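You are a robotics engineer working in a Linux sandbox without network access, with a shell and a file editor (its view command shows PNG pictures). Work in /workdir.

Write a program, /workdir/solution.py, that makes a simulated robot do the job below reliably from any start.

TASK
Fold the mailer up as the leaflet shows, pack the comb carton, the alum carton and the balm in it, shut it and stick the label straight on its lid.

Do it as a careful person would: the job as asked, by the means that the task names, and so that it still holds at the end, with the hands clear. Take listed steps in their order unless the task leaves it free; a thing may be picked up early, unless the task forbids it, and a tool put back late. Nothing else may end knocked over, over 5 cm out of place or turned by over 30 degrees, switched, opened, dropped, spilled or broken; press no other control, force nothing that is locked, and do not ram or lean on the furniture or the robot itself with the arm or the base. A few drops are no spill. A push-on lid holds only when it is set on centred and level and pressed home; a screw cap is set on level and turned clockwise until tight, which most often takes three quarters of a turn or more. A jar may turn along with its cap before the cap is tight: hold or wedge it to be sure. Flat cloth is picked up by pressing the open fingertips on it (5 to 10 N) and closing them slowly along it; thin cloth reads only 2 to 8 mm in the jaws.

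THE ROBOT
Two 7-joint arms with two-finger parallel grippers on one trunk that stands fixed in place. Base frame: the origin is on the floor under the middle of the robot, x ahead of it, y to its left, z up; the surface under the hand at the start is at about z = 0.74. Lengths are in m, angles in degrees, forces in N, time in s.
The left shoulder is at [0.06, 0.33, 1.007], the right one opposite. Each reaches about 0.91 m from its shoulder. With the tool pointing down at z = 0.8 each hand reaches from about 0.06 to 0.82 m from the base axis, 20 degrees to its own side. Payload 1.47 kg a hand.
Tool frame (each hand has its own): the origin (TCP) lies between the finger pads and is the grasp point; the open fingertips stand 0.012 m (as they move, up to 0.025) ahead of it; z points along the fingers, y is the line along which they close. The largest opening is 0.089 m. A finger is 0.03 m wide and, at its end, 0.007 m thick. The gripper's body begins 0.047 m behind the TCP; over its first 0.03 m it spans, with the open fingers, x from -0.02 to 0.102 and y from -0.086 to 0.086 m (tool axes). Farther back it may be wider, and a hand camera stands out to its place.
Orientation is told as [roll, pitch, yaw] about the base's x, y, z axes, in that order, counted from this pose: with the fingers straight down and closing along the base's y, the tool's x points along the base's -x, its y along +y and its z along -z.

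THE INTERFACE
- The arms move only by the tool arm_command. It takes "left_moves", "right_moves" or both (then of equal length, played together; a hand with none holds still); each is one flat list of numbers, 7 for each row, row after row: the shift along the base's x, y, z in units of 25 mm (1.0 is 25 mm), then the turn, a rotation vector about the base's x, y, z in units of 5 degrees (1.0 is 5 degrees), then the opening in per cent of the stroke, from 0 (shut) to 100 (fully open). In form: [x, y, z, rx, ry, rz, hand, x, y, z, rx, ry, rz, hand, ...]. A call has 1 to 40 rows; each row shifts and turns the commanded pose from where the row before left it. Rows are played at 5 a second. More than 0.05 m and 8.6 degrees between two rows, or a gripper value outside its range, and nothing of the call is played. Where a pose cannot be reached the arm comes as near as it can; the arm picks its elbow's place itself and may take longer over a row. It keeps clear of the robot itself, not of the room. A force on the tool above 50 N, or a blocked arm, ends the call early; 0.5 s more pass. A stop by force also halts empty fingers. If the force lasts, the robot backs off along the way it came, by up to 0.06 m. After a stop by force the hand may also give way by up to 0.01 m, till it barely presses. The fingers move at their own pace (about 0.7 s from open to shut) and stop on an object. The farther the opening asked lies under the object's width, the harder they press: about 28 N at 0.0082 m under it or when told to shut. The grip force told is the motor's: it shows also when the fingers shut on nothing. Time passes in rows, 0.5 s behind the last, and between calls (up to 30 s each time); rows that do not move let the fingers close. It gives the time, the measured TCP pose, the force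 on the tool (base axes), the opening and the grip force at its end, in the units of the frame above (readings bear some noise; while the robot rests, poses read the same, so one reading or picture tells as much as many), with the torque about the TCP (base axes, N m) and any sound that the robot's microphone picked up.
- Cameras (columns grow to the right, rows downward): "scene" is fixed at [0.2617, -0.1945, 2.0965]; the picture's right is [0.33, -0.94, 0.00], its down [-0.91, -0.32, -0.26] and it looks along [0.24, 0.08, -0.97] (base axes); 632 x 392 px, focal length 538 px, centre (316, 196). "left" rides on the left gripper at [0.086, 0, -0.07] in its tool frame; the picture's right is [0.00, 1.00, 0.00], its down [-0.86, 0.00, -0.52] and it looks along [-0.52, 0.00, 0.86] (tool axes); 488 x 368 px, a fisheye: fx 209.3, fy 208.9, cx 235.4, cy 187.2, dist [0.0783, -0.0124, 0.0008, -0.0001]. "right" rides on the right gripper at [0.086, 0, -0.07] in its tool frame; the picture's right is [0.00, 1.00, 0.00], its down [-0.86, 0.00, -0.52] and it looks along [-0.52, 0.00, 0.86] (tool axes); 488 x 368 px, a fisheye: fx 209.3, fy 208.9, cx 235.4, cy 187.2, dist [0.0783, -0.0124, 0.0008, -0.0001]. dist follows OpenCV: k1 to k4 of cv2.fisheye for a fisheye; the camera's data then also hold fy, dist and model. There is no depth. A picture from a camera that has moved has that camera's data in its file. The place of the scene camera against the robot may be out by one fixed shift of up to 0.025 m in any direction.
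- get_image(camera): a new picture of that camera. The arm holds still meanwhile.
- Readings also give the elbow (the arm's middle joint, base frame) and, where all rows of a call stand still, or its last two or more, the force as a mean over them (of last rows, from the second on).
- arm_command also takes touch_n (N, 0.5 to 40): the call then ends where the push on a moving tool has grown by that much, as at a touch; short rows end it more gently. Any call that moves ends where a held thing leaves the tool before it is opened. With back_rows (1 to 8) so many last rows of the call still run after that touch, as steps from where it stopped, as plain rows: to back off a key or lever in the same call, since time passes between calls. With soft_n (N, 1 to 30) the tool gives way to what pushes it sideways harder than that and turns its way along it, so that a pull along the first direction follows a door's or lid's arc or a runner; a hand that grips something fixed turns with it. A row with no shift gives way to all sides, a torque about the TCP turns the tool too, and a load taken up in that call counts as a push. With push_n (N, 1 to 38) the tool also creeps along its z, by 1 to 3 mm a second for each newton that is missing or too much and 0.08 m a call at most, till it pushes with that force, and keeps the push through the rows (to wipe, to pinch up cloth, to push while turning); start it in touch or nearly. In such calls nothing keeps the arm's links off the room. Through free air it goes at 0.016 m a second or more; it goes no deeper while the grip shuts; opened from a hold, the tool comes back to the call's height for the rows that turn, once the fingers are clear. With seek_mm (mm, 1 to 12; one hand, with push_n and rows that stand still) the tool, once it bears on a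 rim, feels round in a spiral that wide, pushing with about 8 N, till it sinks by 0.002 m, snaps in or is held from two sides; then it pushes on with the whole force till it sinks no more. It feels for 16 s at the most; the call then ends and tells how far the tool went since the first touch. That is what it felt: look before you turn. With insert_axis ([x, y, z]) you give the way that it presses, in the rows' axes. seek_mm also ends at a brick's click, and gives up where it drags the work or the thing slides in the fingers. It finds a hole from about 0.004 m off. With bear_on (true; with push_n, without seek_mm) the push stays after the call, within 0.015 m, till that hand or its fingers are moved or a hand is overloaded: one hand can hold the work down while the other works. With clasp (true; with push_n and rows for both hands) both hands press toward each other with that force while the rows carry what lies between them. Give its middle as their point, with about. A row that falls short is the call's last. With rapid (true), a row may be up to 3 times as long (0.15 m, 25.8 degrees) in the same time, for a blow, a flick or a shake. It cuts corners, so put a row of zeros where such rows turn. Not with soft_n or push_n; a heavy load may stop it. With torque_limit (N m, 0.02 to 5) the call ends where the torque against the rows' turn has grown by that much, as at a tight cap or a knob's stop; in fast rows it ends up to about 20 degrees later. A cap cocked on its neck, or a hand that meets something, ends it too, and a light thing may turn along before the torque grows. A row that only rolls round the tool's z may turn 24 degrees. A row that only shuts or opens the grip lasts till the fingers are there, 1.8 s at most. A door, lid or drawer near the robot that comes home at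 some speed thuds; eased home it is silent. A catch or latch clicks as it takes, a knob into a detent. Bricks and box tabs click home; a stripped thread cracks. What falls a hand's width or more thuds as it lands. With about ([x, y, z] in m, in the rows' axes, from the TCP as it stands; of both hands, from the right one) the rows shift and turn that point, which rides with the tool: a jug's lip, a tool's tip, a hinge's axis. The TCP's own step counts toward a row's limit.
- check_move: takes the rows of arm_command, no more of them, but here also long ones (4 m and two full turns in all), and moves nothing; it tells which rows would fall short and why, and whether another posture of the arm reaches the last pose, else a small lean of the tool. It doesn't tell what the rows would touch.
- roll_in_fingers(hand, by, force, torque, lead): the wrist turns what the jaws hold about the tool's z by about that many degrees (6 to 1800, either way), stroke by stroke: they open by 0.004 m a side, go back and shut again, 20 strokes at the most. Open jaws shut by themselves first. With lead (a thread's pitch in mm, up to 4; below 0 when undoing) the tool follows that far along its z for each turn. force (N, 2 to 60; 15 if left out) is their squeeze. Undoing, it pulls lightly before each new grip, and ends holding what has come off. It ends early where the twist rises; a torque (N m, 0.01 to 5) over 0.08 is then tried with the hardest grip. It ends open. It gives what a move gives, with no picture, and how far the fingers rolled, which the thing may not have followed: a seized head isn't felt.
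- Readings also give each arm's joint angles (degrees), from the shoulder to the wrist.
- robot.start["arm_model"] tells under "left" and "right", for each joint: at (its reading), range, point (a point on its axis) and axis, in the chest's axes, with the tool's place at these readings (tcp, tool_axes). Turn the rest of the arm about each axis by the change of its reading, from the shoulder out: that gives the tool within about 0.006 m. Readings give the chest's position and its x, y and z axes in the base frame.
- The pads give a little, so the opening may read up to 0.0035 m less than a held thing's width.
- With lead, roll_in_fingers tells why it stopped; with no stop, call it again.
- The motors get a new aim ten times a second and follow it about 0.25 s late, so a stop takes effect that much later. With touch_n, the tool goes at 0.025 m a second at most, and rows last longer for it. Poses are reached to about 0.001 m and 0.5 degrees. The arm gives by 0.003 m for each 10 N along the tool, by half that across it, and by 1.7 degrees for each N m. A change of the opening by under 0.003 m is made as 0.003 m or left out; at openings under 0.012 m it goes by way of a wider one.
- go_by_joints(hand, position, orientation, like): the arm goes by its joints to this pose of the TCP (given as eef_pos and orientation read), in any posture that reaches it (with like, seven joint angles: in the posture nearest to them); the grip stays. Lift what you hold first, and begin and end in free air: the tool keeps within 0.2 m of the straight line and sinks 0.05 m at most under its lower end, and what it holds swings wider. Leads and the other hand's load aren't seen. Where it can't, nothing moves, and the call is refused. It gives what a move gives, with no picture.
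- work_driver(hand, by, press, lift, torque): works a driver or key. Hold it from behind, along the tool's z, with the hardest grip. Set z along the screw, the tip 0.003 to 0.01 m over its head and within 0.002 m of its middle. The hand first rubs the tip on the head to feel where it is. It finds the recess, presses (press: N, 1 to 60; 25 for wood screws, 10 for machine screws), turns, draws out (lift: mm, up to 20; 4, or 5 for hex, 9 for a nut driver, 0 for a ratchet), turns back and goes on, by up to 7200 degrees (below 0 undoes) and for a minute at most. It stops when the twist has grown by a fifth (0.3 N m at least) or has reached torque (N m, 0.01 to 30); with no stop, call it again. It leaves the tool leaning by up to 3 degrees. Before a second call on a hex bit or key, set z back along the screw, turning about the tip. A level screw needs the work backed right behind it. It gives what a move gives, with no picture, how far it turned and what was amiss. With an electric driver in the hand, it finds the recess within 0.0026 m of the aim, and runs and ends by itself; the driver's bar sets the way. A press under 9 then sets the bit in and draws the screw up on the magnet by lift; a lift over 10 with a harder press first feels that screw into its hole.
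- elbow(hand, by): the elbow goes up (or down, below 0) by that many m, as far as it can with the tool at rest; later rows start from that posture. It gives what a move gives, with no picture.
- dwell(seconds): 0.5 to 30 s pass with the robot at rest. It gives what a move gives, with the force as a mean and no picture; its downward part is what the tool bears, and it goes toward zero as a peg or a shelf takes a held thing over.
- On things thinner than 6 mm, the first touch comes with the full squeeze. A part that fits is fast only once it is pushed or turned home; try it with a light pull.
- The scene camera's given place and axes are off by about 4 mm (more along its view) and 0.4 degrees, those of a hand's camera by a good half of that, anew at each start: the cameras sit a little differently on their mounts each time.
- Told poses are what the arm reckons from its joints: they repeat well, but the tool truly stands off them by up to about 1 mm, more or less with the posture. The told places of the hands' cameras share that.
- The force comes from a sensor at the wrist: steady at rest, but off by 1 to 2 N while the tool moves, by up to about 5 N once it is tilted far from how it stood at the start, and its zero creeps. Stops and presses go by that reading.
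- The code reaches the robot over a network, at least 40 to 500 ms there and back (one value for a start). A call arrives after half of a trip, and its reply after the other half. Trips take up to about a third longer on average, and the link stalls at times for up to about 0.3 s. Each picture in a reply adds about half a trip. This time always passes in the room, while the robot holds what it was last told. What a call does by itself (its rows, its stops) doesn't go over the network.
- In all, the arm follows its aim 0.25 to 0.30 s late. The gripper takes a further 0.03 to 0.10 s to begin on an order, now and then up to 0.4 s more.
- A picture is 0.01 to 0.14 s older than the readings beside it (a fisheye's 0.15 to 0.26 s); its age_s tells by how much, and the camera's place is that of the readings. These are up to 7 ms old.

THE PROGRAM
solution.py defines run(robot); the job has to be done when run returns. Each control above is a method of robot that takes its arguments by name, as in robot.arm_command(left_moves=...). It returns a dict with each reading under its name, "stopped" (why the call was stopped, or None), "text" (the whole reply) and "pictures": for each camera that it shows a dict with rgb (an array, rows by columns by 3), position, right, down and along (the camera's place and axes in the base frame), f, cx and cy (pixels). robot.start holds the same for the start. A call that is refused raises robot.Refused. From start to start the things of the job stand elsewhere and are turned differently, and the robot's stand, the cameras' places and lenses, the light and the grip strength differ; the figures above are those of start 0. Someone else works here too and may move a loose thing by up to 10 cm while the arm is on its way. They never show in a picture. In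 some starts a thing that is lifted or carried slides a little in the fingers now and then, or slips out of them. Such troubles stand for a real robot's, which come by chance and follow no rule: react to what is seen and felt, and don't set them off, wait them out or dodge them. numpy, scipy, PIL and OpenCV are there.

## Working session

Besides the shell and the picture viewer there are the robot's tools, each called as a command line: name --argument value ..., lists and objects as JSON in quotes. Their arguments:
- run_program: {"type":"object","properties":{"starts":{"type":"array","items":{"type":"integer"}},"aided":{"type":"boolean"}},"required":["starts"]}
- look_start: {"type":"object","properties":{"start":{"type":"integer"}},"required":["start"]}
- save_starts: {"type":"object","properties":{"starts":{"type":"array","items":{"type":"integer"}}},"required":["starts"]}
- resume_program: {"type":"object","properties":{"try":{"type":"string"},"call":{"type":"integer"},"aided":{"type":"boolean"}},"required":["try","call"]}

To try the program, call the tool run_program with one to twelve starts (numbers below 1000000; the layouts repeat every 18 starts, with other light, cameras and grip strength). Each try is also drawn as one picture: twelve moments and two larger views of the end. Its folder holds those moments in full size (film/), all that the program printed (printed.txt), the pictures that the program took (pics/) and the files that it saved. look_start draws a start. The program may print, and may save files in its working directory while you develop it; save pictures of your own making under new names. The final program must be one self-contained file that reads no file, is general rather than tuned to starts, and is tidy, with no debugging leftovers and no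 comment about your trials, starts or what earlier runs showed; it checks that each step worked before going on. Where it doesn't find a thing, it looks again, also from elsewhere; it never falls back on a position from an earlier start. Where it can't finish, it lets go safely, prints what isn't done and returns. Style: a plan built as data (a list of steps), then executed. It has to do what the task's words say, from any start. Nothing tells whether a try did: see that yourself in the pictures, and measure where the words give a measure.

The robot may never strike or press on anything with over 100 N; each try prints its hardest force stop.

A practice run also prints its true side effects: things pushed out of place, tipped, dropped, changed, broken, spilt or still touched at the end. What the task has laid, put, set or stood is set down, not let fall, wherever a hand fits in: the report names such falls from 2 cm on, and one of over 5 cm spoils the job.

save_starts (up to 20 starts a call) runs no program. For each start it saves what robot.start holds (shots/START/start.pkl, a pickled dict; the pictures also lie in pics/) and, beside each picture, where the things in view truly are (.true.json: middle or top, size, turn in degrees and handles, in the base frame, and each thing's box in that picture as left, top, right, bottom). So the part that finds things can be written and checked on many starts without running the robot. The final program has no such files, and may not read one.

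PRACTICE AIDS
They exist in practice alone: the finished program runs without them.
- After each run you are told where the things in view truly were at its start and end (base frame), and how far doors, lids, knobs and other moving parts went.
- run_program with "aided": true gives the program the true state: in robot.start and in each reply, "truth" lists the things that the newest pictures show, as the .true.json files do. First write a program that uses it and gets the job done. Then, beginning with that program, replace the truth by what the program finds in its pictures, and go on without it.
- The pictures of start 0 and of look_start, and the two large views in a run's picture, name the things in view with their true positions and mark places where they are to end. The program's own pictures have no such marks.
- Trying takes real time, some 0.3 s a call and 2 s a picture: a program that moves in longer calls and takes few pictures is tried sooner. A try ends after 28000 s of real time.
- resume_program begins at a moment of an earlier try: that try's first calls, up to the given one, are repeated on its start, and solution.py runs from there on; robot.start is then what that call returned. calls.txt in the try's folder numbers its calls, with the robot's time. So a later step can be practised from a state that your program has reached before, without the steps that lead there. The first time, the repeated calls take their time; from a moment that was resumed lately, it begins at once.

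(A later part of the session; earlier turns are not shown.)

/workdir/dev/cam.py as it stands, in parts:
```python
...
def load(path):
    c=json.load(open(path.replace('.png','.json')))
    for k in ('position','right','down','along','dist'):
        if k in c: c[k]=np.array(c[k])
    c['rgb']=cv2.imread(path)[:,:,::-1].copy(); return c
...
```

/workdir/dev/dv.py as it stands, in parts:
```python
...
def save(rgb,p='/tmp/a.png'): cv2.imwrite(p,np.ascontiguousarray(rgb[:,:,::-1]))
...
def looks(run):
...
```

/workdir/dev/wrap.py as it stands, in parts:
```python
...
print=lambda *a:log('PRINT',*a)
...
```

```bash
cd /workdir/dev; cat src/p8_pack.py src/p9_close.py src/pz_plan.py
```

```text
# ---------------------------------------------------------------- packing

CARRY_HEIGHT = 42.0    # of the fingertips, for a good on its way over the table


def best_grasp(job, good, leans):
    """The left hand's best pose for taking a good by its long sides, and the room that it lacks.

    A positive lean takes the wrist toward the side that the camera is on.
    """
    hand, frame, options = job.hands[LEFT], job.goods[good], []
    things = np.vstack([MAILER.points(job.mailer),
                        *(other.top(job.goods[other]) for other in job.goods if other != good)])
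    things = np.vstack([things[things[:, 2] > TABLE + 5], [0, 0, 0]])
    for lean in leans:
        for angle in range(0, 360, 30) if good == BALM else (frame.yaw, frame.yaw + 180):
            pose = tips_at(frame.origin + max(8, 4 + 15 * sin(abs(lean))) * Z,
                           leaning(lean, heading(angle), heading(angle)), good.width + 18)
            body = pose.p + np.array([(112, 0, -60), (0, 70, -60), (0, -70, -60)]) @ pose.R.T
            lack = max(0, -clearance(pose, things))
            cost = (2 * lack + hand.arm.posture(pose)[0] + np.linalg.norm(between(hand.aim, pose)[1]) / 100
                    + max(0, 10 - job.room.grid.at(job.room.clear, body).min()) / 2)
            options.append((cost, pose, lack))
    return min(options, key=lambda option: option[0])[1:]


def pick_up(job, good, leans):
    hand = job.hands[LEFT]
    grasp, lack = best_grasp(job, good, leans)
    for _ in range(5):
        job.fly(LEFT, grasp.plus(62 * Z))
        job.photograph(LEFT)
        if good not in job.sight_goods():
            job.goods[good] = seek(job, good)
        grasp, lack = best_grasp(job, good, leans)
        if not hand.strayed_from(grasp.plus(62 * Z), 20, 15):
            break
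    else:
        raise Trouble(f"the {good.name} does not lie still")
    need(lack < 6, f"there is no room for the fingers beside the {good.name}")
    hand.go(grasp.plus(40 * Z), grasp.plus(15 * Z))
    hand.go(grasp, touch_n=10)
    need(not hand.strayed_from(grasp, 4), f"the fingers did not get down beside the {good.name}")
    hand.go(grasp.opened(good.width + 2).plus(Z))
    hand.grip(0)
    need(abs(hand.pose.w - good.width + 1.5) < 4, f"the fingers missed the {good.name}")
    hand.carries = hand.aim
    hand.shift((CARRY_HEIGHT - GOOD_HEIGHT / 2) * Z)


def set_down(hand, pose):
    """Lower a good to the pose, or until it stands on something, and let go of it."""
    hand.go(pose.plus(20 * Z), step=18)
    hand.go(pose, touch_n=8)
    need(hand.pose.w > 10, "the load slipped from the fingers")
    hand.carries = None
    hand.grip(hand.pose.w + 7)


def seek(job, good):
    """Look for a good from several places above the table."""
    for x, y, twist in ((460, 330, 0), (430, 300, -110), (560, 150, 60), (400, 430, 90)):
        job.fly(LEFT, tips_at((x, y, TABLE + 250), tool(Z, heading(twist))))
        frame = find_good(good, job.photograph(), job.room)
        if frame:
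            return frame
    raise Trouble(f"the {good.name} is nowhere to be seen")


def set_aside(job, good, aside):
    """Move a good to the nearest free spot that lies some way `aside`, as that map tells."""
    hand, room, xy = job.hands[LEFT], job.room, job.room.grid.xy
    pick_up(job, good, (10, -25))
    start = job.goods[good].origin[:2]
    margin = np.min([aside - 20, room.clear - 110, room.inside - 25] + [
        np.linalg.norm(xy - frame.origin[:2], axis=2) - other.length / 2 - 35
        for other, frame in job.goods.items() if other != good], 0) - good.length / 2
    reach = np.linalg.norm(xy - hand.arm.shoulder[:2], axis=2)
    cost = (np.linalg.norm(xy - start, axis=2)
            + 20 * ((-margin).clip(0) + (abs(reach - 440) - 130).clip(0)))
    shift = np.array([*(xy.reshape(-1, 2)[cost.argmin()] - start), 0])
    hand.shift(shift, step=25)
    set_down(hand, hand.carries.plus(shift - Z))
    job.goods[good] = Frame(*(start + shift[:2]), job.goods[good].yaw)
    hand.shift(70 * Z)


def lies_in_box(job, good):
    """Whether the latest pictures show the good's colour within the box."""
    spots = job.box.point([[(u, v, 25) for u in range(-70, 71, 2)] for v in range(-38, 39, 2)])
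    area = 4 * max(view.sample(good.colour, view.project(spots)).sum() for view in job.views)
    tr('inbox', good.name, round(area / good.length / good.width, 2))
    return area > 0.15 * good.length * good.width


def pack(job, good):
    """Set a good down in the box: the comb on its floor, the others on the comb."""
    hand, lengthwise = job.hands[LEFT], good == COMB
    lean, (u, v, z) = 0 if lengthwise else 15, good.place
    R, lane = (tool(Z, -X), -30) if lengthwise else (leaning(lean, -Y, -Y), -15)

    def at(*point):
        return job.box(tips_at(point, R, good.width)).opened(0)

    if good.name in job.lifted and good not in job.sight_goods() and lies_in_box(job, good):
        del job.goods[good]
        return
    if best_grasp(job, good, [lean])[1] > 3:
        set_aside(job, good, job.room.grid.distance_from([at_places(job.place, FOR_THE_REST.room)]))
    if lengthwise:
        job.press_wall(RIGHT, "side")    # the hand's knuckles will lean on the lid
    else:
        job.stand_off(RIGHT)
    pick_up(job, good, [lean])
    job.lifted.add(good.name)
    hand.shift(job.box.R @ (min(0, -260 - job.box.local(hand.aim.p)[0]), 0, 0))
    hand.go(*hand.crossing(at(-260, lane, CARRY_HEIGHT)), at(-250, lane, 60))
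    job.look()
    way_in = [at(-170, lane, 90), at(u, lane, 90), at(u, v, 84), at(u, v + 3 * lengthwise, 60)]
    hand.go(*way_in, step=18)
    set_down(hand, at(u, v + 3 * lengthwise, z))
    hand.go(*(pose.opened(hand.aim.w) for pose in way_in[:0:-1]), step=20)
    job.photograph(LEFT)
    need(lies_in_box(job, good), f"the {good.name} is not in the box")
    del job.goods[good]


# ---------------------------------------------------------------- shutting and labelling

def crease_flap(job):
    """Grip the flap from the left and roll the wrist about its crease."""
    hand, crease = job.hands[LEFT], Crease((-54, FLOOR_V, 150.1), Z, -Y)

    def on_flap(angle, w=0.0, out=0.0):
        return tips_at(crease.at(angle, 40, 0) - out * X, tool(-X, -crease.along(angle)), w)

    job.stand_off(LEFT)
    job.press_wall(RIGHT, "side")
    aside = job.box(tips_at((-200, 0, 230), leaning(30, -X, -X), 40))
    job.fly(LEFT, aside)
    hand.go(job.box(on_flap(0, 40, 96)), job.box(on_flap(0, 40)))
    hand.grip(0)
    need(1 < hand.pose.w < 5, "the fingers missed the flap")
    trace(job, hand, on_flap, [*span(0, 128, 8), 128, *span(128, 70, 8)])
    hand.grip(40)
    hand.go(job.box(on_flap(70, 40, 96)), aside.opened(0))
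    job.expect({"flap": 66})
    job.look("flap")
    need(job.mailer["flap"] > 50, "the flap sprang back")


def crease_wing(job, s):
    """Sweep a wing forward, then pinch it flat against the lid."""
    hand, R = job.hands[s], slanted(s, 38, 0, -s * X)
    crease = Crease((s * 72.2, FLOOR_V, 106), s * X, -Y)

    def behind_wing(angle):
        if angle <= 60:
            return blade(R, crease.at(angle, ramp(angle, (0, 48), (60, 41))) - 2 * Z, crease.inward(angle))
        spot = crease.at(angle, ramp(angle, (60, 40), (110, 36), (150, 30)))
        finger = ramp(angle, (60, 7), (100, 0))
        w = max(0, ramp(angle, (150, 48), (180, 45)) - spot[1] - finger)
        return tips_at(spot, R, w, (15, -np.sign(R[1, 1]) * (w / 2 + finger), 0))

    job.stand_off(s)
    job.press_wall(-s, "front")
    job.fly(s, job.box(behind_wing(-20).plus((s * 70, 8, 30))))
    job.look()
    hand.go(job.box(behind_wing(-20).plus(8 * Y)))
    trace(job, hand, behind_wing, [*span(-20, 60, 10), 60, 61, 61, *span(61, 175, 8), 175])
    hand.grip(0)
    pinched = hand.pose.w
    tr('wing', pinched)
    trace(job, hand, behind_wing, span(170, 66, 12))
    hand.shift(job.box.R @ (s * 70, 0, 30))
    need(5 < pinched < 13, "the wing did not come to lie on the lid")
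    job.expect({("wing", s): 102})


def shut_lid(job):
    """Bring the lid down between the open fingers, the front one keeping the flap bent in."""
    hand, lid = job.hands[RIGHT], Crease((10, 42, 65.5), Z, -Y)

    def astride(angle, bend=124):
        flap = Crease(lid.at(angle, 83.5, 0), lid.along(angle), lid.inward(angle))
        lean, normal = ramp(angle, (0, -18), (58, 18)), lid.inward(angle)
        across, w = np.array([0, cos(lean), sin(lean)]), 36 + ramp(bend, (90, 12), (122, 0))
        reach = 38 if bend <= 110 else min(
            40, (lid.at(angle, 0) - flap.at(bend, 0) - 36 * across) @ normal / (flap.along(bend) @ normal))
        return tips_at(flap.at(bend, reach) + across * w / 2, leaning(lean, -Y, X), w)

    def on_lid(angle):
        lean, w = ramp(angle, (59, 18), (76, 0)), ramp(angle, (59, 36), (76, 66))
        return tips_at(lid.at(angle, 44) - w / 2 * np.array([0, cos(lean), sin(lean)]),
                       leaning(lean, -Y, X), w)

    job.stand_off(RIGHT)
    job.press_wall(LEFT, "side")
    job.fly(RIGHT, job.box(astride(0, 60).plus(25 * Z)))
    job.look()
    trace(job, hand, lambda bend: astride(0, bend), [*span(60, 124), 124])
    pk('bent')
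    trace(job, hand, astride, span(0, 42, 3))
    pk('42')
    trace(job, hand, astride, span(42, 59, 3))
    pk('59')
    trace(job, hand, on_lid, [*span(61, 90, 2.2), 90])
    hand.shift(25 * Z, step=5)
    hand.go(job.box(tips_at((0, -25, 90), tool(Z, X))))
    press_lid(job, hand, (0, -25), tool(Z, X), 10)
    hand.shift(20 * Z)
    job.expect({"lid": 91, "flap": 88})
    job.stand_off(*SIDES)
    job.look("lid")
    need(job.mailer["lid"] > 80, "the lid sprang open")


def press_lid(job, hand, spot, R, force):
    """Press on a spot of the lid with the shut fingers."""
    hand.go(*(job.box(tips_at((*spot, LID_TOP + z), R)) for z in (18, 2)), step=10)
    hand.bear(force)


LABEL_U = 19.0                       # where the label's middle goes on the lid
PINCH = np.array([25.0, -18.0, 0])   # where the fingertips hold it, in its own frame


def pinching(back, z, tilt, swing, w=0.0):
    """A pose for holding the label by its right end, one finger above it and one below."""
    return tips_at(PINCH + back * heading(-swing) + z * Z,
                   rot(Z, -swing) @ leaning(90 - tilt, X, -Y), w)


def take_label(job):
    """Pinch the label's overhang and draw it off the feeder."""
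    hand = job.hands[RIGHT]

    def at(back, z, tilt, swing):
        return job.feeder(pinching(back, z, tilt, swing, 22))

    def strain(grasp):
        return max(3, *(hand.arm.posture(at(back, 78, *grasp))[0] for back in (0, 35)))

    for _ in range(3):
        tilt, swing = min(((20, 0), (8, 0), (20, 15), (20, 30), (20, 45)), key=strain)
        job.fly(RIGHT, at(85, 140, 60, swing))
        job.feeder = find_feeder(job.photograph(RIGHT), *job.feeder.origin[:2], 110) or seek_feeder(job)
        if not hand.strayed_from(at(85, 140, 60, swing), 20, 10):
            break
    tr('label grasp', tilt, swing)
    hand.go(at(35, 83, tilt, swing), at(23, 78, tilt, swing))
    hand.go(at(0, 76.5, tilt, swing), step=10)
    hand.grip(0)
    taken = hand.aim
    hand.shift(job.feeder.R @ (0, -15, 5), step=3)
    hand.shift(job.feeder.R @ (0, -25, 10), step=5)
    hand.shift(50 * Z)
    hand.carries = taken


def label_place(job):
    return Frame(*job.box.point(LABEL_U * X)[:2], job.box.yaw)


def label_on_lid(job):
    """The label's frame, if the latest pictures show it lying on the lid."""
    return find_label(job.views, label_place(job), 36, 45, z=LID_TOP)


def lay_label(job):
    """Lay the label's far end on the lid, press it there and let go."""
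    hand, presser, R = job.hands[RIGHT], job.hands[LEFT], leaning(11, -X, -Y)
    if not hand.carries:
        if "label" in job.lifted and label_on_lid(job):
            return
        take_label(job)
    job.lifted.add("label")
    swing = -bearing(-job.feeder.relative(hand.carries).R[:, 2])
    out, above = -heading(-swing), label_place(job)
    job.fly(RIGHT, above(pinching(0, LID_TOP + 60, 25, swing)))
    job.fly(LEFT, job.box(tips_at((-30, -20, 190), leaning(30, -X, -Y))))
    job.look()
    drooping = Shape({"label": Panel(LABEL_OUTLINE, None, out, out @ PINCH + 5)}, 0.1, 3)
    held = find_label(job.views[:1], above, 15, 30, drooping, z=LID_TOP + 60, label=-27)
    hand.carries = None
    need(held, "the label is not in the fingers")
    tr('held', _r(above.local(held.origin), 1), round(held.yaw - above.yaw, 1))

    def at(ahead, z):
        return label_place(job)(held.relative(above(pinching(-ahead, LID_TOP + z, 25, swing))))

    presser.go(job.box(tips_at((-48, 0, 90), R)))
    press_lid(job, presser, (-48, 0), R, 8)
    hand.go(at(8, 38), at(8, 38), step=10)
    pk('over')
    hand.go(at(8, 32), at(3.5, 22), at(0.5, 11.5), step=3)
    pk('laid')
    presser.shift(20 * Z)
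    press_lid(job, presser, (-2, 0), R, 6)
    pk('pressed')
    hand.go(*[hand.aim.plus(2 * Z).opened(6)] * 3)
    hand.shift(job.box.R @ (-30 * out + 2 * Z), step=3)
    pk('freed')
    hand.shift(job.box.R @ (60, 0, 50))
    presser.shift(20 * Z)


def press_label(job):
    """Press the whole label down, and see that it lies straight."""
    hand = job.hands[LEFT]
    job.stand_off(RIGHT)
    if job.box.local(hand.tips())[2] > 120:
        job.fly(LEFT, job.box(tips_at((0, 0, 100), tool(Z, -Y))))
    for u, v in ((0, 0), (17, 0), (31, 8), (31, -8), (-31, 0)):
        press_lid(job, hand, (LABEL_U + u, v), tool(Z, -Y), 6)
        hand.shift(20 * Z)
    job.stand_off(LEFT)
    job.look()
    label = label_on_lid(job)
    need(label, "the label is not on the lid")
    tr('stuck', _r(job.box.local(label.origin), 1), round(label.yaw - job.box.yaw, 1))
    need(abs(wrap(label.yaw - job.box.yaw)) < 8, "the label lies askew")


# ---------------------------------------------------------------- the plan

class Step(NamedTuple):
    aim: str
    action: Callable
    arguments: tuple = ()
    panels: tuple = ()    # those whose fold has to be looked at anew if the step fails


PLAN = [
    Step("find the mailer, the goods and the label", survey),
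    Step("lay the mailer square to the robot", bring_to, (FOR_BACK_WALL,)),
    Step("start the back wall's crease", start_back_wall, (), ("back",)),
    Step("fold the back wall up", fold_back_wall, (), ("back",)),
    Step("make room for the front wall", bring_to, (FOR_FRONT_WALL,)),
    Step("start the front wall's crease", start_front_wall, (), ("back", "front")),
    Step("fold the front wall up", fold_front_wall, (), ("front",)),
    Step("make room for the sides", bring_to, (FOR_THE_REST,)),
    Step("turn the right back ear in", fold_back_ear, (RIGHT,), (("back ear", RIGHT),)),
    Step("turn the right front ear in", fold_front_ear, (RIGHT,), (("front ear", RIGHT),)),
    Step("turn the left back ear in", fold_back_ear, (LEFT,), (("back ear", LEFT),)),
    Step("turn the left front ear in", fold_front_ear, (LEFT,), (("front ear", LEFT),)),
    Step("roll and lock the left side", roll_side, (LEFT,), (("outer", LEFT),)),
    Step("roll and lock the right side", roll_side, (RIGHT,), (("outer", RIGHT),)),
    Step("stand the back wall upright", stand_back_wall, (), ("back",)),
    Step("pack the comb carton", pack, (COMB,)),
    Step("pack the alum carton", pack, (ALUM,)),
    Step("pack the balm", pack, (BALM,)),
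    Step("crease the tuck flap", crease_flap, (), ("flap",)),
    Step("turn the left wing in", crease_wing, (LEFT,)),
    Step("turn the right wing in", crease_wing, (RIGHT,)),
    Step("shut the lid", shut_lid, (), ("lid",)),
    Step("lay the label on the lid", lay_label),
    Step("press the label down", press_label),
]
ATTEMPTS = 4


def put_back(job):
    """Set a good that is still in the fingers down where it was taken."""
    hand = job.hands[LEFT]
    if hand.carries and hand.pose.w > 10:
        job.fly(LEFT, hand.carries.plus(40 * Z))
        set_down(hand, hand.carries)
    hand.carries = None


def get_clear(job, panels):
    """Let go of everything, lift both hands and look, as far as all that can be done."""
    with suppress(Trouble):
        put_back(job)
    for hand in job.hands.values():
        with suppress(Trouble):
            if not hand.holds and hand.tips()[2] < TABLE + 200:
                hand.withdraw(60)
    if job.mailer:
        for side in SIDES:
            with suppress(Trouble):
                job.stand_off(side)
        with suppress(Trouble):
            job.look(*panels)


def carry_out(job, step):
    for _ in range(ATTEMPTS):
        try:
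            step.action(job, *step.arguments)
            return True
        except Trouble as trouble:
            print(f"Trying to {step.aim}: {trouble}.")
            get_clear(job, step.panels)
    return False


def run(robot):
    job = Job(robot)
    for index, step in enumerate(PLAN):
        if not carry_out(job, step):
            print("Not done: " + "; ".join(left.aim for left in PLAN[index:]) + ".")
            return
    print("The mailer is folded, packed, shut and labelled.")
```

```bash
cd /workdir/dev; ./last 063_start18 2>/dev/null | head -5; cat last; grep -n "" ../runs/063_start18/log.txt | sed -n '/lay the label/,$p' | cut -c1-260 | head -40
```

```text
#!/bin/bash
# last N [width]: logs of the newest N runs
for d in $(ls -d /workdir/runs/* | tail -${1:-1}); do echo "# $(basename $d)"; cut -c1-${2:-220} $(find $d -name log.txt); done
```

```bash
cd /workdir/dev; ls ../runs/063_start18; cut -c1-230 ../runs/063_start18/log.txt | tail -50
```

```text
calls.txt
dev.pkl
film
film.png
log.txt
pics
printed.txt
solution.py
  685 look 154/0 [483,10,-94] err [0.4,2.0,-0.4]
  693 look 146/0 [483,11,-94] err [0.3,2.6,-0.4]
  704 look 167/0 [484,11,-94] err [0.3,1.8,0.8] tf=63/63
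  704 <18 crease_flap @676 [484,11,-94] err [0.3,1.8,0.8]
  715 look 172/0 [486,9,-94] err [2.2,0.4,1.2]
  731 wing 6.6 L[-3,0,0] R[3,-2,20] [486,10,-95] err [0.7,0.9,0.4] llw=172/0
  733 <19 crease_wing @704 [486,10,-95] err [0.7,0.9,0.4] llw=96/102
   stop 734 stopped in row 1 (right hand): the held thing left the tool; the commanded pose is now the
  745 look 160/0 [486,11,-95] err [1.4,1.8,0.1]
  753 look 146/0 [487,11,-95] err [1.6,1.9,0.3]
  758 look 122/0 [487,11,-94] err [0.7,2.0,0.5]
  761 wing 7.3 L[-3,-2,20] R[3,0,0] [487,11,-94] err [0.7,2.0,-0.5] rlw=172/0
  763 <20 crease_wing @733 [487,11,-94] err [0.7,2.0,-0.5] rlw=102/102
   stop 767 stopped in row 1 (left hand): the held thing left the tool; the commanded pose is now the 
   791 PK bent bw=88 l=4 tf=115 llw=96 rlw=102 off [1,0,-1] L[-0.3,-1.4,14.5] R[1.3,-3.1,7.8]
   793 PK 42 bw=90 l=37 tf=115 llw=96 rlw=102 off [1,1,-1] L[-0.5,-0.8,14.4] R[1.7,-2.8,9.9]
   795 PK 59 bw=89 l=57 tf=115 llw=96 rlw=102 off [1,1,-1] L[-0.5,-0.9,14.5] R[1.4,-3.6,7.3]
  815 look 177/0 [487,10,-94] err [0.8,1.6,0.6] l=92/91 tf=88/88
  815 <21 shut_lid @763 [487,10,-94] err [0.8,1.6,0.6]
  found label [2,2,0]
  819 label grasp 20 30  [487,10,-94] err [0.8,1.6,0.6]
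   refused 825 go_by_joints right it found no way there; nothing moved
  834 look 141/0 [490,9,-94] err [1.8,1.1,0.6]
  834 held [15.4,5.1,0.0] -15.4  [490,9,-94] err [1.8,1.1,0.6]
   841 PK over lab[10,7,93] -17.0 tilt29 off [1,-1,-1] L[-1.3,-1.9,6.7]
   843 PK laid lab[16,6,76] -16.0 tilt11 off [1,-1,-1] L[-0.2,-2.1,6.9]
   848 PK pressed lab[16,6,76] -16.0 tilt16 off [1,-1,-1] L[-0.9,-1.0,4.5]
   851 PK freed lab[17,7,67] -16.0 tilt3 off [1,-2,-1] L[0.3,-0.9,3.2]
  853 <22 lay_label @815 [490,9,-94] err [1.8,1.1,0.6]
  889 stuck [16.9,6.7,0.0] -16.1  [489,9,-95] err [0.3,1.6,0.2]
  NEED 889 the label lies askew < <module>:74 run:1924 carry_out:1805 press_label:1736
     l [470,205,1012] [0,-15,-90] F [0,0,0] w 0.0 q [10,-12,0,124,16,67,93]
     r [470,-188,1014] [0,-15,90] F [0,0,0] w 0.0 q [12,-11,0,122,16,66,96]
     ['taken']
PRINT Trying to press the label down: the label lies askew.
  926 stuck [16.8,7.1,0.0] -15.9  [489,8,-95] err [0.4,1.0,0.1]
  NEED 926 the label lies askew < <module>:74 run:1924 carry_out:1805 press_label:1736
     l [470,205,1013] [0,-15,-90] F [0,0,0] w 0.0 q [7,-12,2,124,17,67,93]
     r [470,-188,1014] [0,-15,90] F [0,0,0] w 0.0 q [12,-11,0,122,16,66,96]
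     ['taken']
PRINT Trying to press the label down: the label lies askew.
  960 stuck [16.7,7.0,0.0] -15.9  [490,8,-95] err [1.2,0.8,0.1]
  NEED 960 the label lies askew < <module>:74 run:1924 carry_out:1805 press_label:1736
     l [470,204,1014] [0,-15,-90] F [0,0,0] w 0.0 q [9,-12,0,123,16,67,93]
     r [470,-187,1014] [0,-15,90] F [0,0,0] w 0.0 q [12,-11,0,122,16,66,96]
     ['taken']
PRINT Trying to press the label down: the label lies askew.
  963 <23 press_label @853 [490,8,-95] err [1.3,1.0,0.1]
FAILED 23 press the label down
wall 19:39 20:42 cpu 170
```

```bash
cd /workdir/dev; ls ../runs/063_start18/pics | tail -22; sed -n '816,836p' ../runs/063_start18/calls.txt | cut -c1-200; cat sheet; cat dv.py
```

```text
901_scene.json
901_scene.png
906_scene.json
906_scene.png
909_scene.json
909_scene.png
946_left.json
946_left.png
947_right.json
947_right.png
949_left.json
949_left.png
950_right.json
950_right.png
984_left.json
984_left.png
985_right.json
985_right.png
987_left.json
987_left.png
988_right.json
988_right.png
816 1518.7 s go_by_joints
817 1521.1 s arm_command
818 1522.6 s dwell
819 1523.1 s get_image
820 1526.2 s arm_command
821 1527.8 s arm_command
822 1529.3 s arm_command
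823 1531.5 s arm_command
824 1533.7 s arm_command
825 1535.1 s arm_command
826 1544.9 s arm_command
827 1546.7 s arm_command
828 1550.3 s go_by_joints
829 1551.5 s arm_command
830 1558.1 s go_by_joints
831 1559.3 s arm_command
832 1560.7 s dwell
833 1561.2 s get_image
834 1561.9 s get_image
835 1564.4 s arm_command
836 1566.0 s arm_command
#!/usr/bin/env python
import cv2,glob,numpy as np,sys
n=int(sys.argv[1]); cols=int(sys.argv[2]); pat=sys.argv[3] if len(sys.argv)>3 else '*t'; sc=float(sys.argv[4]) if len(sys.argv)>4 else 1
d=sorted(glob.glob('/workdir/runs/*'))[-1]; f=sorted(glob.glob(f'{d}/pics/{pat}.png'))[-n:]; print([x.split('/')[-1] for x in f])
I=[cv2.resize(cv2.imread(x),(int(488*sc),int(368*sc)),interpolation=cv2.INTER_CUBIC) for x in f]; I+=[I[0]*0]*(-len(I)%cols)
cv2.imwrite('/tmp/a.png',np.vstack([np.hstack(I[i:i+cols]) for i in range(0,len(I),cols)]))
"""offline: load the program's parts"""
import glob,json,pickle,time,sys
for _f in sorted(glob.glob('/workdir/dev/src/p*.py')): exec(compile(open(_f).read(),_f,'exec'))
def loadpic(path):
    c=json.load(open(path.replace('.png','.json'))); c['rgb']=cv2.imread(path)[:,:,::-1].copy(); return c
def truths(s):
    T={}
    for c in ('scene','left','right'):
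        for t in json.load(open(f'/workdir/shots/{s}/pics/000_{c}.true.json'))['things']: T[t['name']]=t
    return T
def draw(view,state,shape=None,sc=2,image='card',reach=3):
    shape=shape or MAILER; im=cv2.resize(view.rgb.clip(0,255).astype(np.uint8),None,fx=sc,fy=sc,interpolation=cv2.INTER_CUBIC)
    rim,P,_,_=shape.contour(state,view); e=find_edges(shape,state,view,reach,image); ok=set(e.rim)
    for i,p in zip(rim,view.project(P)): cv2.circle(im,tuple(((p+.5)*sc-.5).round().astype(int).tolist()),1,(0,255,0) if i in ok else (255,0,0),-1)
    return im
def save(rgb,p='/tmp/a.png'): cv2.imwrite(p,np.ascontiguousarray(rgb[:,:,::-1]))
def tile(I,cols):
    I=list(I); I+=[I[0]*0]*(-len(I)%cols); return np.vstack([np.hstack(I[i:i+cols]) for i in range(0,len(I),cols)])
def looks(run):
    d=glob.glob(f'/workdir/runs/{run}*')[0]; L=pickle.load(open(d+'/dev.pkl','rb'))['looks']; J={}
    for f in sorted(glob.glob(d+'/pics/*t.json')): J.setdefault(tuple(np.round(1000*np.array(json.load(open(f))['position']),1)),[]).append(f)
    for l in L:
        V=[]
        for e,n in zip(l['eyes'],('left','right')):
            c=Camera.__new__(Camera); c.__dict__.update(l['cameras'][n]); F=J[tuple(np.round(e,1))]; f=F[min(l.setdefault('k',0),len(F)-1)] if len(F)==1 else min(F,key=lambda f:abs(_callof(d,f)-l['n']))
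            V.append(View(loadpic(f.replace('.json','.png')),c))
        yield l,V
def _callof(d,f,_c={}):
    if d not in _c:
        N=[int(x.split()[0]) for x in open(d+'/calls.txt') if 'get_image' in x]; P=sorted(x for x in glob.glob(d+'/pics/*.json') if not x.split('/')[-1].startswith('000') and 'true' not in x); _c[d]=dict(zip(P[::-1],N[::-1]))
    return _c[d].get(f,0)
_N={'front':'mailer front wall','back':'mailer back wall','lid':'mailer lid','flap':'mailer tuck flap'}
for _s,_w in ((-1,'left'),(1,'right')):
    for _k,_n in (('front ear','front ear'),('back ear','back ear'),('wing','lid wing'),('outer','outer wall'),('top','wall top'),('inner','inner wall')): _N[_k,_s]=f'mailer {_w} {_n}'
def true_of(l,k): t=l['T'].get(_N[k]); return t and round(t['now'])
```

```bash
cd /workdir/dev; cat src/p2_vision.py src/p3_room.py
```

```text
# ---------------------------------------------------------------- vision

TABLE_COLOUR = np.array([113.0, 140.0, 167.0])


class Camera:
    """What is learned about a camera: its colour gains and how it sits on its mount."""

    def __init__(self, rgb):
        pixels = cv2.blur(rgb, (5, 5))[::3, ::3].reshape(-1, 3).astype(float)
        pixels = pixels[pixels.sum(1) > 200]
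        warmth = (pixels[:, 0] - pixels[:, 2]) / pixels.sum(1)
        table = np.median(pixels[warmth < np.percentile(warmth, 5) + 0.04], axis=0)
        self.gains = (TABLE_COLOUR / table).astype(np.float32)
        self.mount = np.zeros(6)    # shift and turn, in the camera's own axes


class View:
    """One picture and the geometry of the camera that took it."""

    def __init__(self, picture, camera):
        self.camera = camera
        self.told_eye = 1000 * np.array(picture["position"])
        self.axes = np.array([picture[name] for name in ("right", "down", "along")])
        self.f = np.array([picture["f"], picture.get("fy", picture["f"])])
        self.centre = np.array([picture["cx"], picture["cy"]])
        self.fisheye = picture.get("dist")
        rgb = cv2.GaussianBlur(picture["rgb"] * camera.gains, (0, 0), 0.6)
        r, g, b = (rgb / (rgb.sum(2, keepdims=True) + 15)).transpose(2, 0, 1)
        table = (b - r > 0.08) & (g - r > 0.04)
        self.rgb = rgb * (TABLE_COLOUR[1] / np.median(rgb[table, 1]) if table.any() else 1)
        streaks = (b - r > 0.008) & (abs(self.rgb[..., 1] - 138) < 25)
        self.images = {name: image.astype(np.float32) for name, image in {
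            "card": (r - b) / 0.12,                     # +1 on card, -1 on the table
            "white": (self.rgb.min(2) - 165) / 40,      # +1 on the label, -1 on all else
            "table": cv2.medianBlur(np.uint8(table | streaks), 5),
            "dark": (self.rgb[..., 1] < 118) & (b - r > 0) & (b - r < 0.1),
            "yellow": (g - b > 0.095) & (g > 0.338) & (r > 0.35),
            "green": (g - b > 0.03) & (g - r > 0.06),
            "red": r - g > 0.13,
        }.items()}

    @property
    def eye(self):
        return self.told_eye + self.camera.mount[:3] @ self.axes

    def project(self, points):
        ray = (points - self.eye) @ self.axes.T
        ray = ray + np.cross(np.radians(self.camera.mount[3:]), ray)
        off_axis = np.maximum(np.hypot(ray[..., 0], ray[..., 1]), 1e-9)
        angle = np.minimum(np.arctan2(off_axis, ray[..., 2]), 1.5)
        if self.fisheye is None:
            radius = np.tan(angle)
        else:
            radius = angle * np.polyval([*self.fisheye[::-1], 1], angle ** 2)
        return self.centre + self.f * ray[..., :2] * (radius / off_axis)[..., None]

    def shows(self, pixels):
        inside = ((pixels > 4) & (pixels < np.array(self.rgb.shape[1::-1]) - 5)).all(-1)
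        return inside & (np.linalg.norm(pixels - self.centre, axis=-1) < 1.12 * self.f[0])

    def sample(self, image, pixels):
        """The image's values at a 2-D array of pixels; zero where the picture shows nothing."""
        values = cv2.remap(self.images[image], pixels.astype(np.float32), None, cv2.INTER_LINEAR)
        values[~self.shows(pixels)] = 0
        return values


class Edges(NamedTuple):
    """Rim points of a shape, with the pixels at which a view shows them and the normals there."""
    view: View
    rim: np.ndarray
    pixels: np.ndarray
    normals: np.ndarray

    def errors(self, shape, state):
        return ((self.view.project(shape.points(state, self.rim)) - self.pixels)
                * self.normals).sum(1)


def find_edges(shape, state, view, reach, image="card"):
    """Seek, up to `reach` pixels across the silhouette, where the image falls from +1 to -1."""
    rim, points, tangents, outward = shape.contour(state, view)
    pixels = view.project(points)
    if not len(rim):
        return Edges(view, rim, pixels, pixels)
    normals = unit(view.project(points + tangents) - pixels)[:, ::-1] * [1, -1]
    normals *= np.sign(((view.project(points + outward) - pixels) * normals).sum(1))[:, None]
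    steps = np.arange(-reach - 3, reach + 4)
    q = view.sample(image, pixels[:, None] + steps[:, None] * normals[:, None])
    inner, outer = (q[:, :-5] + q[:, 1:-4]) / 2, (q[:, 4:-1] + q[:, 5:]) / 2
    before, after, level = q[:, 2:-3], q[:, 3:-2], (inner + outer) / 2
    falls = (inner > 0.4) & (outer < -0.45) & (before >= level) & (after < level)
    offsets = np.where(falls, steps[2:-3] + (before - level) / np.abs(before - after + 1e-6), 999)
    offset = offsets[np.arange(len(rim)), np.abs(offsets).argmin(1)]
    found = np.abs(offset) <= reach
    return Edges(view, rim[found], (pixels + offset[:, None] * normals)[found], normals[found])


def fit(shape, state, views, slack, cameras=(), image="card", reaches=(10, 6, 4, 3, 2)):
    """Fit the state's entries named in `slack` (how far each may be off) to the views.

    The mounts of the given cameras are fitted too. Returns the state and, for each
    of these entries, how uncertain it remains.
    """
    state, names = dict(state), list(slack)

    def put(values):
        state.update(zip(names, values))
        for camera, mount in zip(cameras, values[len(names):].reshape(-1, 6)):
            camera.mount = mount

    def errors(values):
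        put(values)
        return np.concatenate([e.errors(shape, state) for e in edges])

    prior = np.concatenate([[state.get(name, 0.0) for name in names], np.zeros(6 * len(cameras))])
    spread = np.array([*slack.values(), *[3, 3, 3, 0.3, 0.3, 0.3] * len(cameras)])
    values = prior
    for reach in reaches:
        edges = [find_edges(shape, state, view, reach, image) for view in views]
        error = errors(values)
        slopes = np.array([(errors(values + 0.01 * step) - error) / 0.01
                           for step in np.diag(spread)]).T
        change = np.zeros(len(values))
        for _ in range(4):
            weights = 1 / (1 + ((error + slopes @ change) / (0.2 * reach)) ** 2)
            stiffness = slopes.T @ (slopes * weights[:, None]) + np.eye(len(values))
            change = -np.linalg.solve(stiffness,
                                      slopes.T @ (weights * error) + (values - prior) / spread)
        values = values + change * spread
        put(values)
    return state, dict(zip(names, spread * np.sqrt(np.diag(np.linalg.inv(stiffness)))))


def agreement(shape, state, views, image="card"):
    """How many rim points the views confirm, and at how many they show bare table instead."""
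    confirmed = denied = 0
    for view in views:
        confirmed += len(find_edges(shape, state, view, 2, image).rim)
        _, points, _, outward = shape.contour(state, view)
        if len(points):
            depth = np.linalg.norm(points - view.eye, axis=1, keepdims=True) / view.f[0]
            within = view.project(points - outward * depth * np.array([1, 3])[:, None, None])
            denied += (view.sample(image, within).max(0) < -0.6).sum()
    return confirmed, denied


def search(shape, state, views, radius, turn, step, image="card"):
    """The best place for the shape on a level grid around the state."""
    shifts = np.arange(-radius, radius + 1, step)
    shifts = np.array([(x, y, 0) for x in shifts for y in shifts])
    origin = np.array([state["x"], state["y"], TABLE])
    extent = np.linalg.norm((shape.points(state) - origin)[:, :2], axis=1).max()
    probes = []
    for view in views:
        _, points, _, outward = shape.contour(state, view, everywhere=True)
        some = slice(None, None, len(points) // 50 + 1)
        probes.append((view, points[some] - origin, step * outward[some]))
    best = (-np.inf, state)
    for angle in span(-turn, turn, np.degrees(2 * step / extent)):
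        R, score = rot(Z, angle).T, np.zeros(len(shifts))
        for view, points, outward in probes:
            for sign in (1, -1):
                pixels = view.project(origin + shifts[:, None] + (points - sign * outward) @ R)
                score += sign * view.sample(image, pixels).clip(-1, 1).sum(1)
        x, y, _ = origin + shifts[score.argmax()]
        if score.max() > best[0]:
            best = (score.max(), {**state, "x": x, "y": y, "yaw": wrap(state["yaw"] + angle)})
    return best[1]


# ---------------------------------------------------------------- things on the table

class Good(NamedTuple):
    name: str
    colour: str
    length: float
    width: float
    place: tuple    # where its middle is let go in the box (u, v, z)

    def top(self, frame):
        """Points all over its top, when it lies in this frame."""
        return frame.point([(u, v, GOOD_HEIGHT) for u in span(-self.length, self.length, 14) / 2
                            for v in span(-self.width, self.width, 14) / 2])


GOOD_HEIGHT = 16.0
COMB = Good("comb carton", "yellow", 110, 28, (0, -6, 23))
ALUM = Good("alum carton", "green", 60, 36, (-27, 1, 28))
BALM = Good("balm", "red", 53, 53, (27, 1, 28))
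GOODS = (COMB, ALUM, BALM)
FEEDER_TOP = 75.0
FEEDER_OUTLINE = [(s * u, v, 0) for s in SIDES for u, v in ((38, -22), (60, 0), (60, 120))]


class Grid:
    """Level cells around a point, for looking at the table from straight above."""

    def __init__(self, x, y, half_x, half_y, cell):
        self.corner, self.cell = np.array([x - half_x, y - half_y]), cell
        self.xy = self.corner + cell * np.indices(
            (int(2 * half_x / cell), int(2 * half_y / cell))).transpose(1, 2, 0)

    def seen(self, views, image, z):
        """Each view's image at the cells, were they at this height above the table."""
        points = np.dstack([self.xy, np.full(self.xy.shape[:2], TABLE + z)])
        return np.array([view.sample(image, view.project(points)) for view in views])

    def index(self, points):
        index = np.rint((points[..., :2] - self.corner) / self.cell).astype(int)
        return np.clip(index, 0, np.array(self.xy.shape[:2]) - 1)

    def at(self, values, points):
        index = self.index(points)
        return values[index[..., 0], index[..., 1]]

    def hull(self, points):
        """Which cells lie within the convex hull of the points."""
        corners = cv2.convexHull(self.index(points)[:, ::-1].astype(np.int32))
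        return cv2.fillConvexPoly(np.zeros(self.xy.shape[:2], np.uint8), corners, 1) > 0

    def depth(self, mask):
        """How far each cell lies inside the mask."""
        return self.cell * cv2.distanceTransform(np.uint8(mask), cv2.DIST_L2, 5).clip(0, 999)

    def distance(self, mask):
        """How far each cell lies from the mask; negative within it."""
        return self.depth(~mask) - self.depth(mask)

    def distance_from(self, outlines):
        return self.distance(np.any([self.hull(outline) for outline in outlines], 0))

    def closed(self, mask, radius):
        return self.depth(self.depth(~mask) <= radius) > radius

    @staticmethod
    def blobs(mask):
        count, labels = cv2.connectedComponents(np.uint8(mask))
        return sorted((labels == k for k in range(1, count)), key=np.sum, reverse=True)


class Room:
    """Where the table is, and how far each spot is from the tall things that stand on it."""

    def __init__(self, views, blank, feeder):
        grid = self.grid = Grid(550, 0, 450, 750, 4)
        bare = grid.seen(views, "table", 0).max(0) > 0.5
        points = MAILER.points(blank)
        card = np.any([grid.hull(points[MAILER.owner == k]) for k in range(len(MAILER.panels))], 0)
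        free = grid.closed(bare | card, 12)
        self.inside = -grid.distance(grid.hull(grid.xy[grid.blobs(free)[0] & bare]))
        blocked = (self.inside > 12) & ~free
        tall = [blob for blob in grid.blobs(blocked) if grid.depth(blob).max() > 42]
        tall.append(grid.hull(feeder.point(FEEDER_OUTLINE)))
        self.clear = grid.distance(np.any(tall, 0))


def find_good(good, views, room, z=GOOD_HEIGHT - 3):
    """The frame of a good, its x along its length, from the view that shows most of it."""
    grid, found = Grid(550, 100, 400, 600, 2), []
    on_table = room.grid.at(room.inside, grid.xy) > 0
    for view, image in zip(views, grid.seen(views, good.colour, z)):
        for blob in grid.blobs(grid.closed((image > 0.5) & on_table, 6))[:3]:
            (x, y), (a, b), angle = cv2.minAreaRect(grid.xy[blob].astype(np.float32))
            misfit = abs(max(a, b) - good.length) + abs(min(a, b) - good.width)
            if min(a, b) > good.width - 8 and max(a, b) > good.length - 10 and misfit < 45:
                far = np.linalg.norm(view.eye - (x, y, TABLE))
                found.append((misfit + far / 30, Frame(x, y, angle + 90 * (b > a))))
    return min(found, key=lambda entry: entry[0])[1] if found else None


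def find_label(views, near, radius, turn, shape=LABEL, **state):
    """The frame of the label, x along its length, if it is seen near this frame."""
    state.update(x=near.origin[0], y=near.origin[1], yaw=near.yaw)
    state = search(shape, state, views, radius, turn, 6 if radius > 50 else 3, "white")
    slack = dict(x=8, y=8, yaw=15, **{"label": 8, "z": 2} if "label" in state else {})
    state, _ = fit(shape, state, views, slack, image="white")
    if agreement(shape, state, views, "white")[0] < 40:
        return None
    return Frame(state["x"], state["y"], state["yaw"])


def find_feeder(views, x, y, radius):
    """The frame of the label on its feeder, y pointing toward the feeder."""
    label = find_label(views, Frame(x, y, 0), radius, 90, z=FEEDER_TOP)
    for turn in (0, 180) if label else ():
        frame = Frame(*label.origin[:2], wrap(label.yaw + turn))
        spots = frame.point([[(u, v, FEEDER_TOP) for u in (-40, 0, 40) for v in (40, 60, 80, 100)]])
        if np.max([view.sample("dark", view.project(spots)).mean() for view in views]) > 0.6:
            return frame
    return None
```

```bash
cd /workdir/dev; cat > s/t.py <<'E'
from dv import *
for l,V in looks('063_start18'):
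    if l['n']==834:
        print(l.keys())
        save(np.hstack([cv2.resize(v.rgb.clip(0,255).astype(np.uint8),None,fx=2,fy=2,interpolation=cv2.INTER_CUBIC) for v in V]))
E
./py s/t.py
```

```text
dict_keys(['mailer', 'folds', 'args', 'cameras', 'n', 'after', 'T', 'eyes', 'k'])
```

View /tmp/a.png

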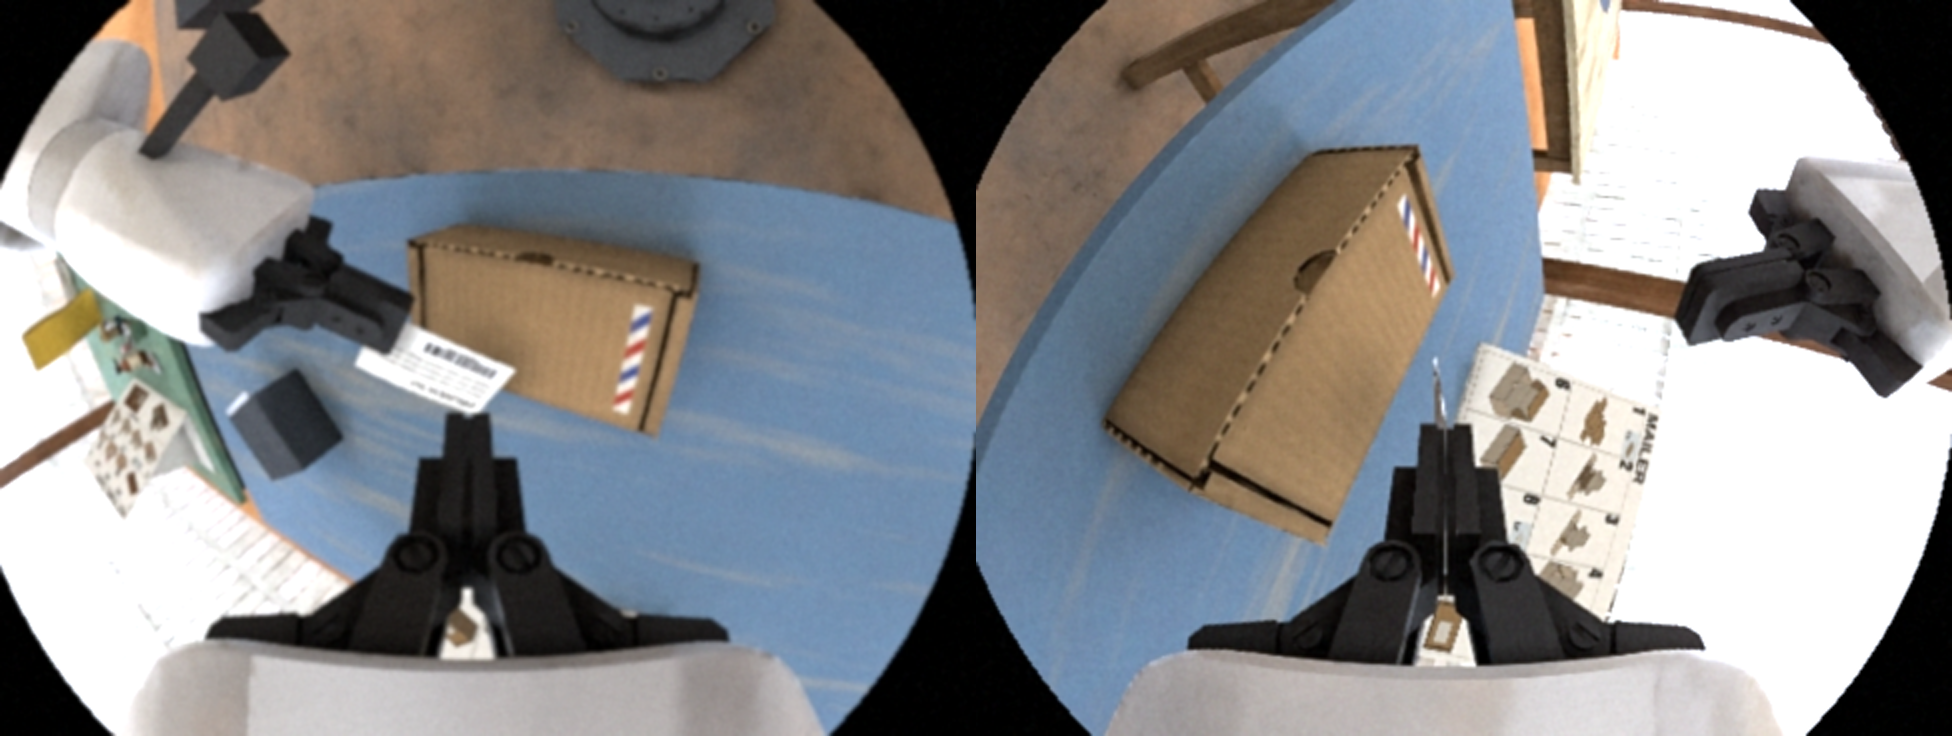

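```bash
cd /workdir/dev; cat > s/t.py <<'E'
from dv import *
import pickle
D=pickle.load(open('/workdir/runs/063_start18/dev.pkl','rb')); print(D.keys())
for l in D['looks']:
    if l['n']>=815: print(l['n'],{k:v for k,v in l['T'].items() if 'label' in k and 'feeder' not in k}, np.round([l['after'][k] for k in ('x','y','yaw')]))
E
./py s/t.py | cut -c1-400; cat dev.py 2>/dev/null | head -5; ls; sed -n '832,845p' ../runs/063_start18/calls.txt
```

```text
dict_keys(['states', 'looks'])
815 {'label': {'name': 'label', 'centre': [0.636, -0.384, 0.815], 'size': [0.076, 0.044, 0.0], 'yaw': -57.0, 'tilt': 0, 'foot_top_z': [0.815, 0.816]}} [487.  10. -94.]
834 {'label': {'name': 'label', 'centre': [0.494, -0.027, 0.854], 'size': [0.076, 0.044, 0.0], 'yaw': -127.0, 'tilt': 30, 'foot_top_z': [0.836, 0.873]}} [490.   9. -94.]
889 {'label': {'name': 'label', 'centre': [0.493, -0.01, 0.807], 'size': [0.076, 0.044, 0.0], 'yaw': -111.0, 'tilt': 3, 'foot_top_z': [0.805, 0.808]}} [489.   9. -95.]
892 {'label': {'name': 'label', 'centre': [0.493, -0.01, 0.807], 'size': [0.076, 0.044, 0.0], 'yaw': -111.0, 'tilt': 3, 'foot_top_z': [0.805, 0.808]}} [489.   8. -95.]
926 {'label': {'name': 'label', 'centre': [0.494, -0.011, 0.807], 'size': [0.076, 0.044, 0.0], 'yaw': -111.0, 'tilt': 2, 'foot_top_z': [0.805, 0.808]}} [489.   8. -95.]
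929 {'label': {'name': 'label', 'centre': [0.494, -0.011, 0.807], 'size': [0.076, 0.044, 0.0], 'yaw': -111.0, 'tilt': 2, 'foot_top_z': [0.805, 0.808]}} [490.   8. -95.]
960 {'label': {'name': 'label', 'centre': [0.494, -0.011, 0.807], 'size': [0.076, 0.044, 0.0], 'yaw': -111.0, 'tilt': 2, 'foot_top_z': [0.805, 0.808]}} [490.   8. -95.]
963 {'label': {'name': 'label', 'centre': [0.494, -0.011, 0.807], 'size': [0.076, 0.044, 0.0], 'yaw': -111.0, 'tilt': 2, 'foot_top_z': [0.805, 0.808]}} [490.   8. -95.]
brief
cam.py
chk.py
dv.py
ed.py
geo.py
last
lib.py
mk
mock.py
mock_extra.py
old
py
s
sheet
src
st1.py
st2.py
st3.py
st4.py
st5.py
st6.py
st7.py
wrap.py
832 1560.7 s dwell
833 1561.2 s get_image
834 1561.9 s get_image
835 1564.4 s arm_command
836 1566.0 s arm_command
837 1567.1 s arm_command
838 1568.3 s arm_command
839 1569.5 s arm_command
840 1571.2 s arm_command
841 1571.7 s get_image
842 1574.9 s arm_command
843 1575.3 s get_image
844 1576.9 s arm_command
845 1579.3 s arm_command
```

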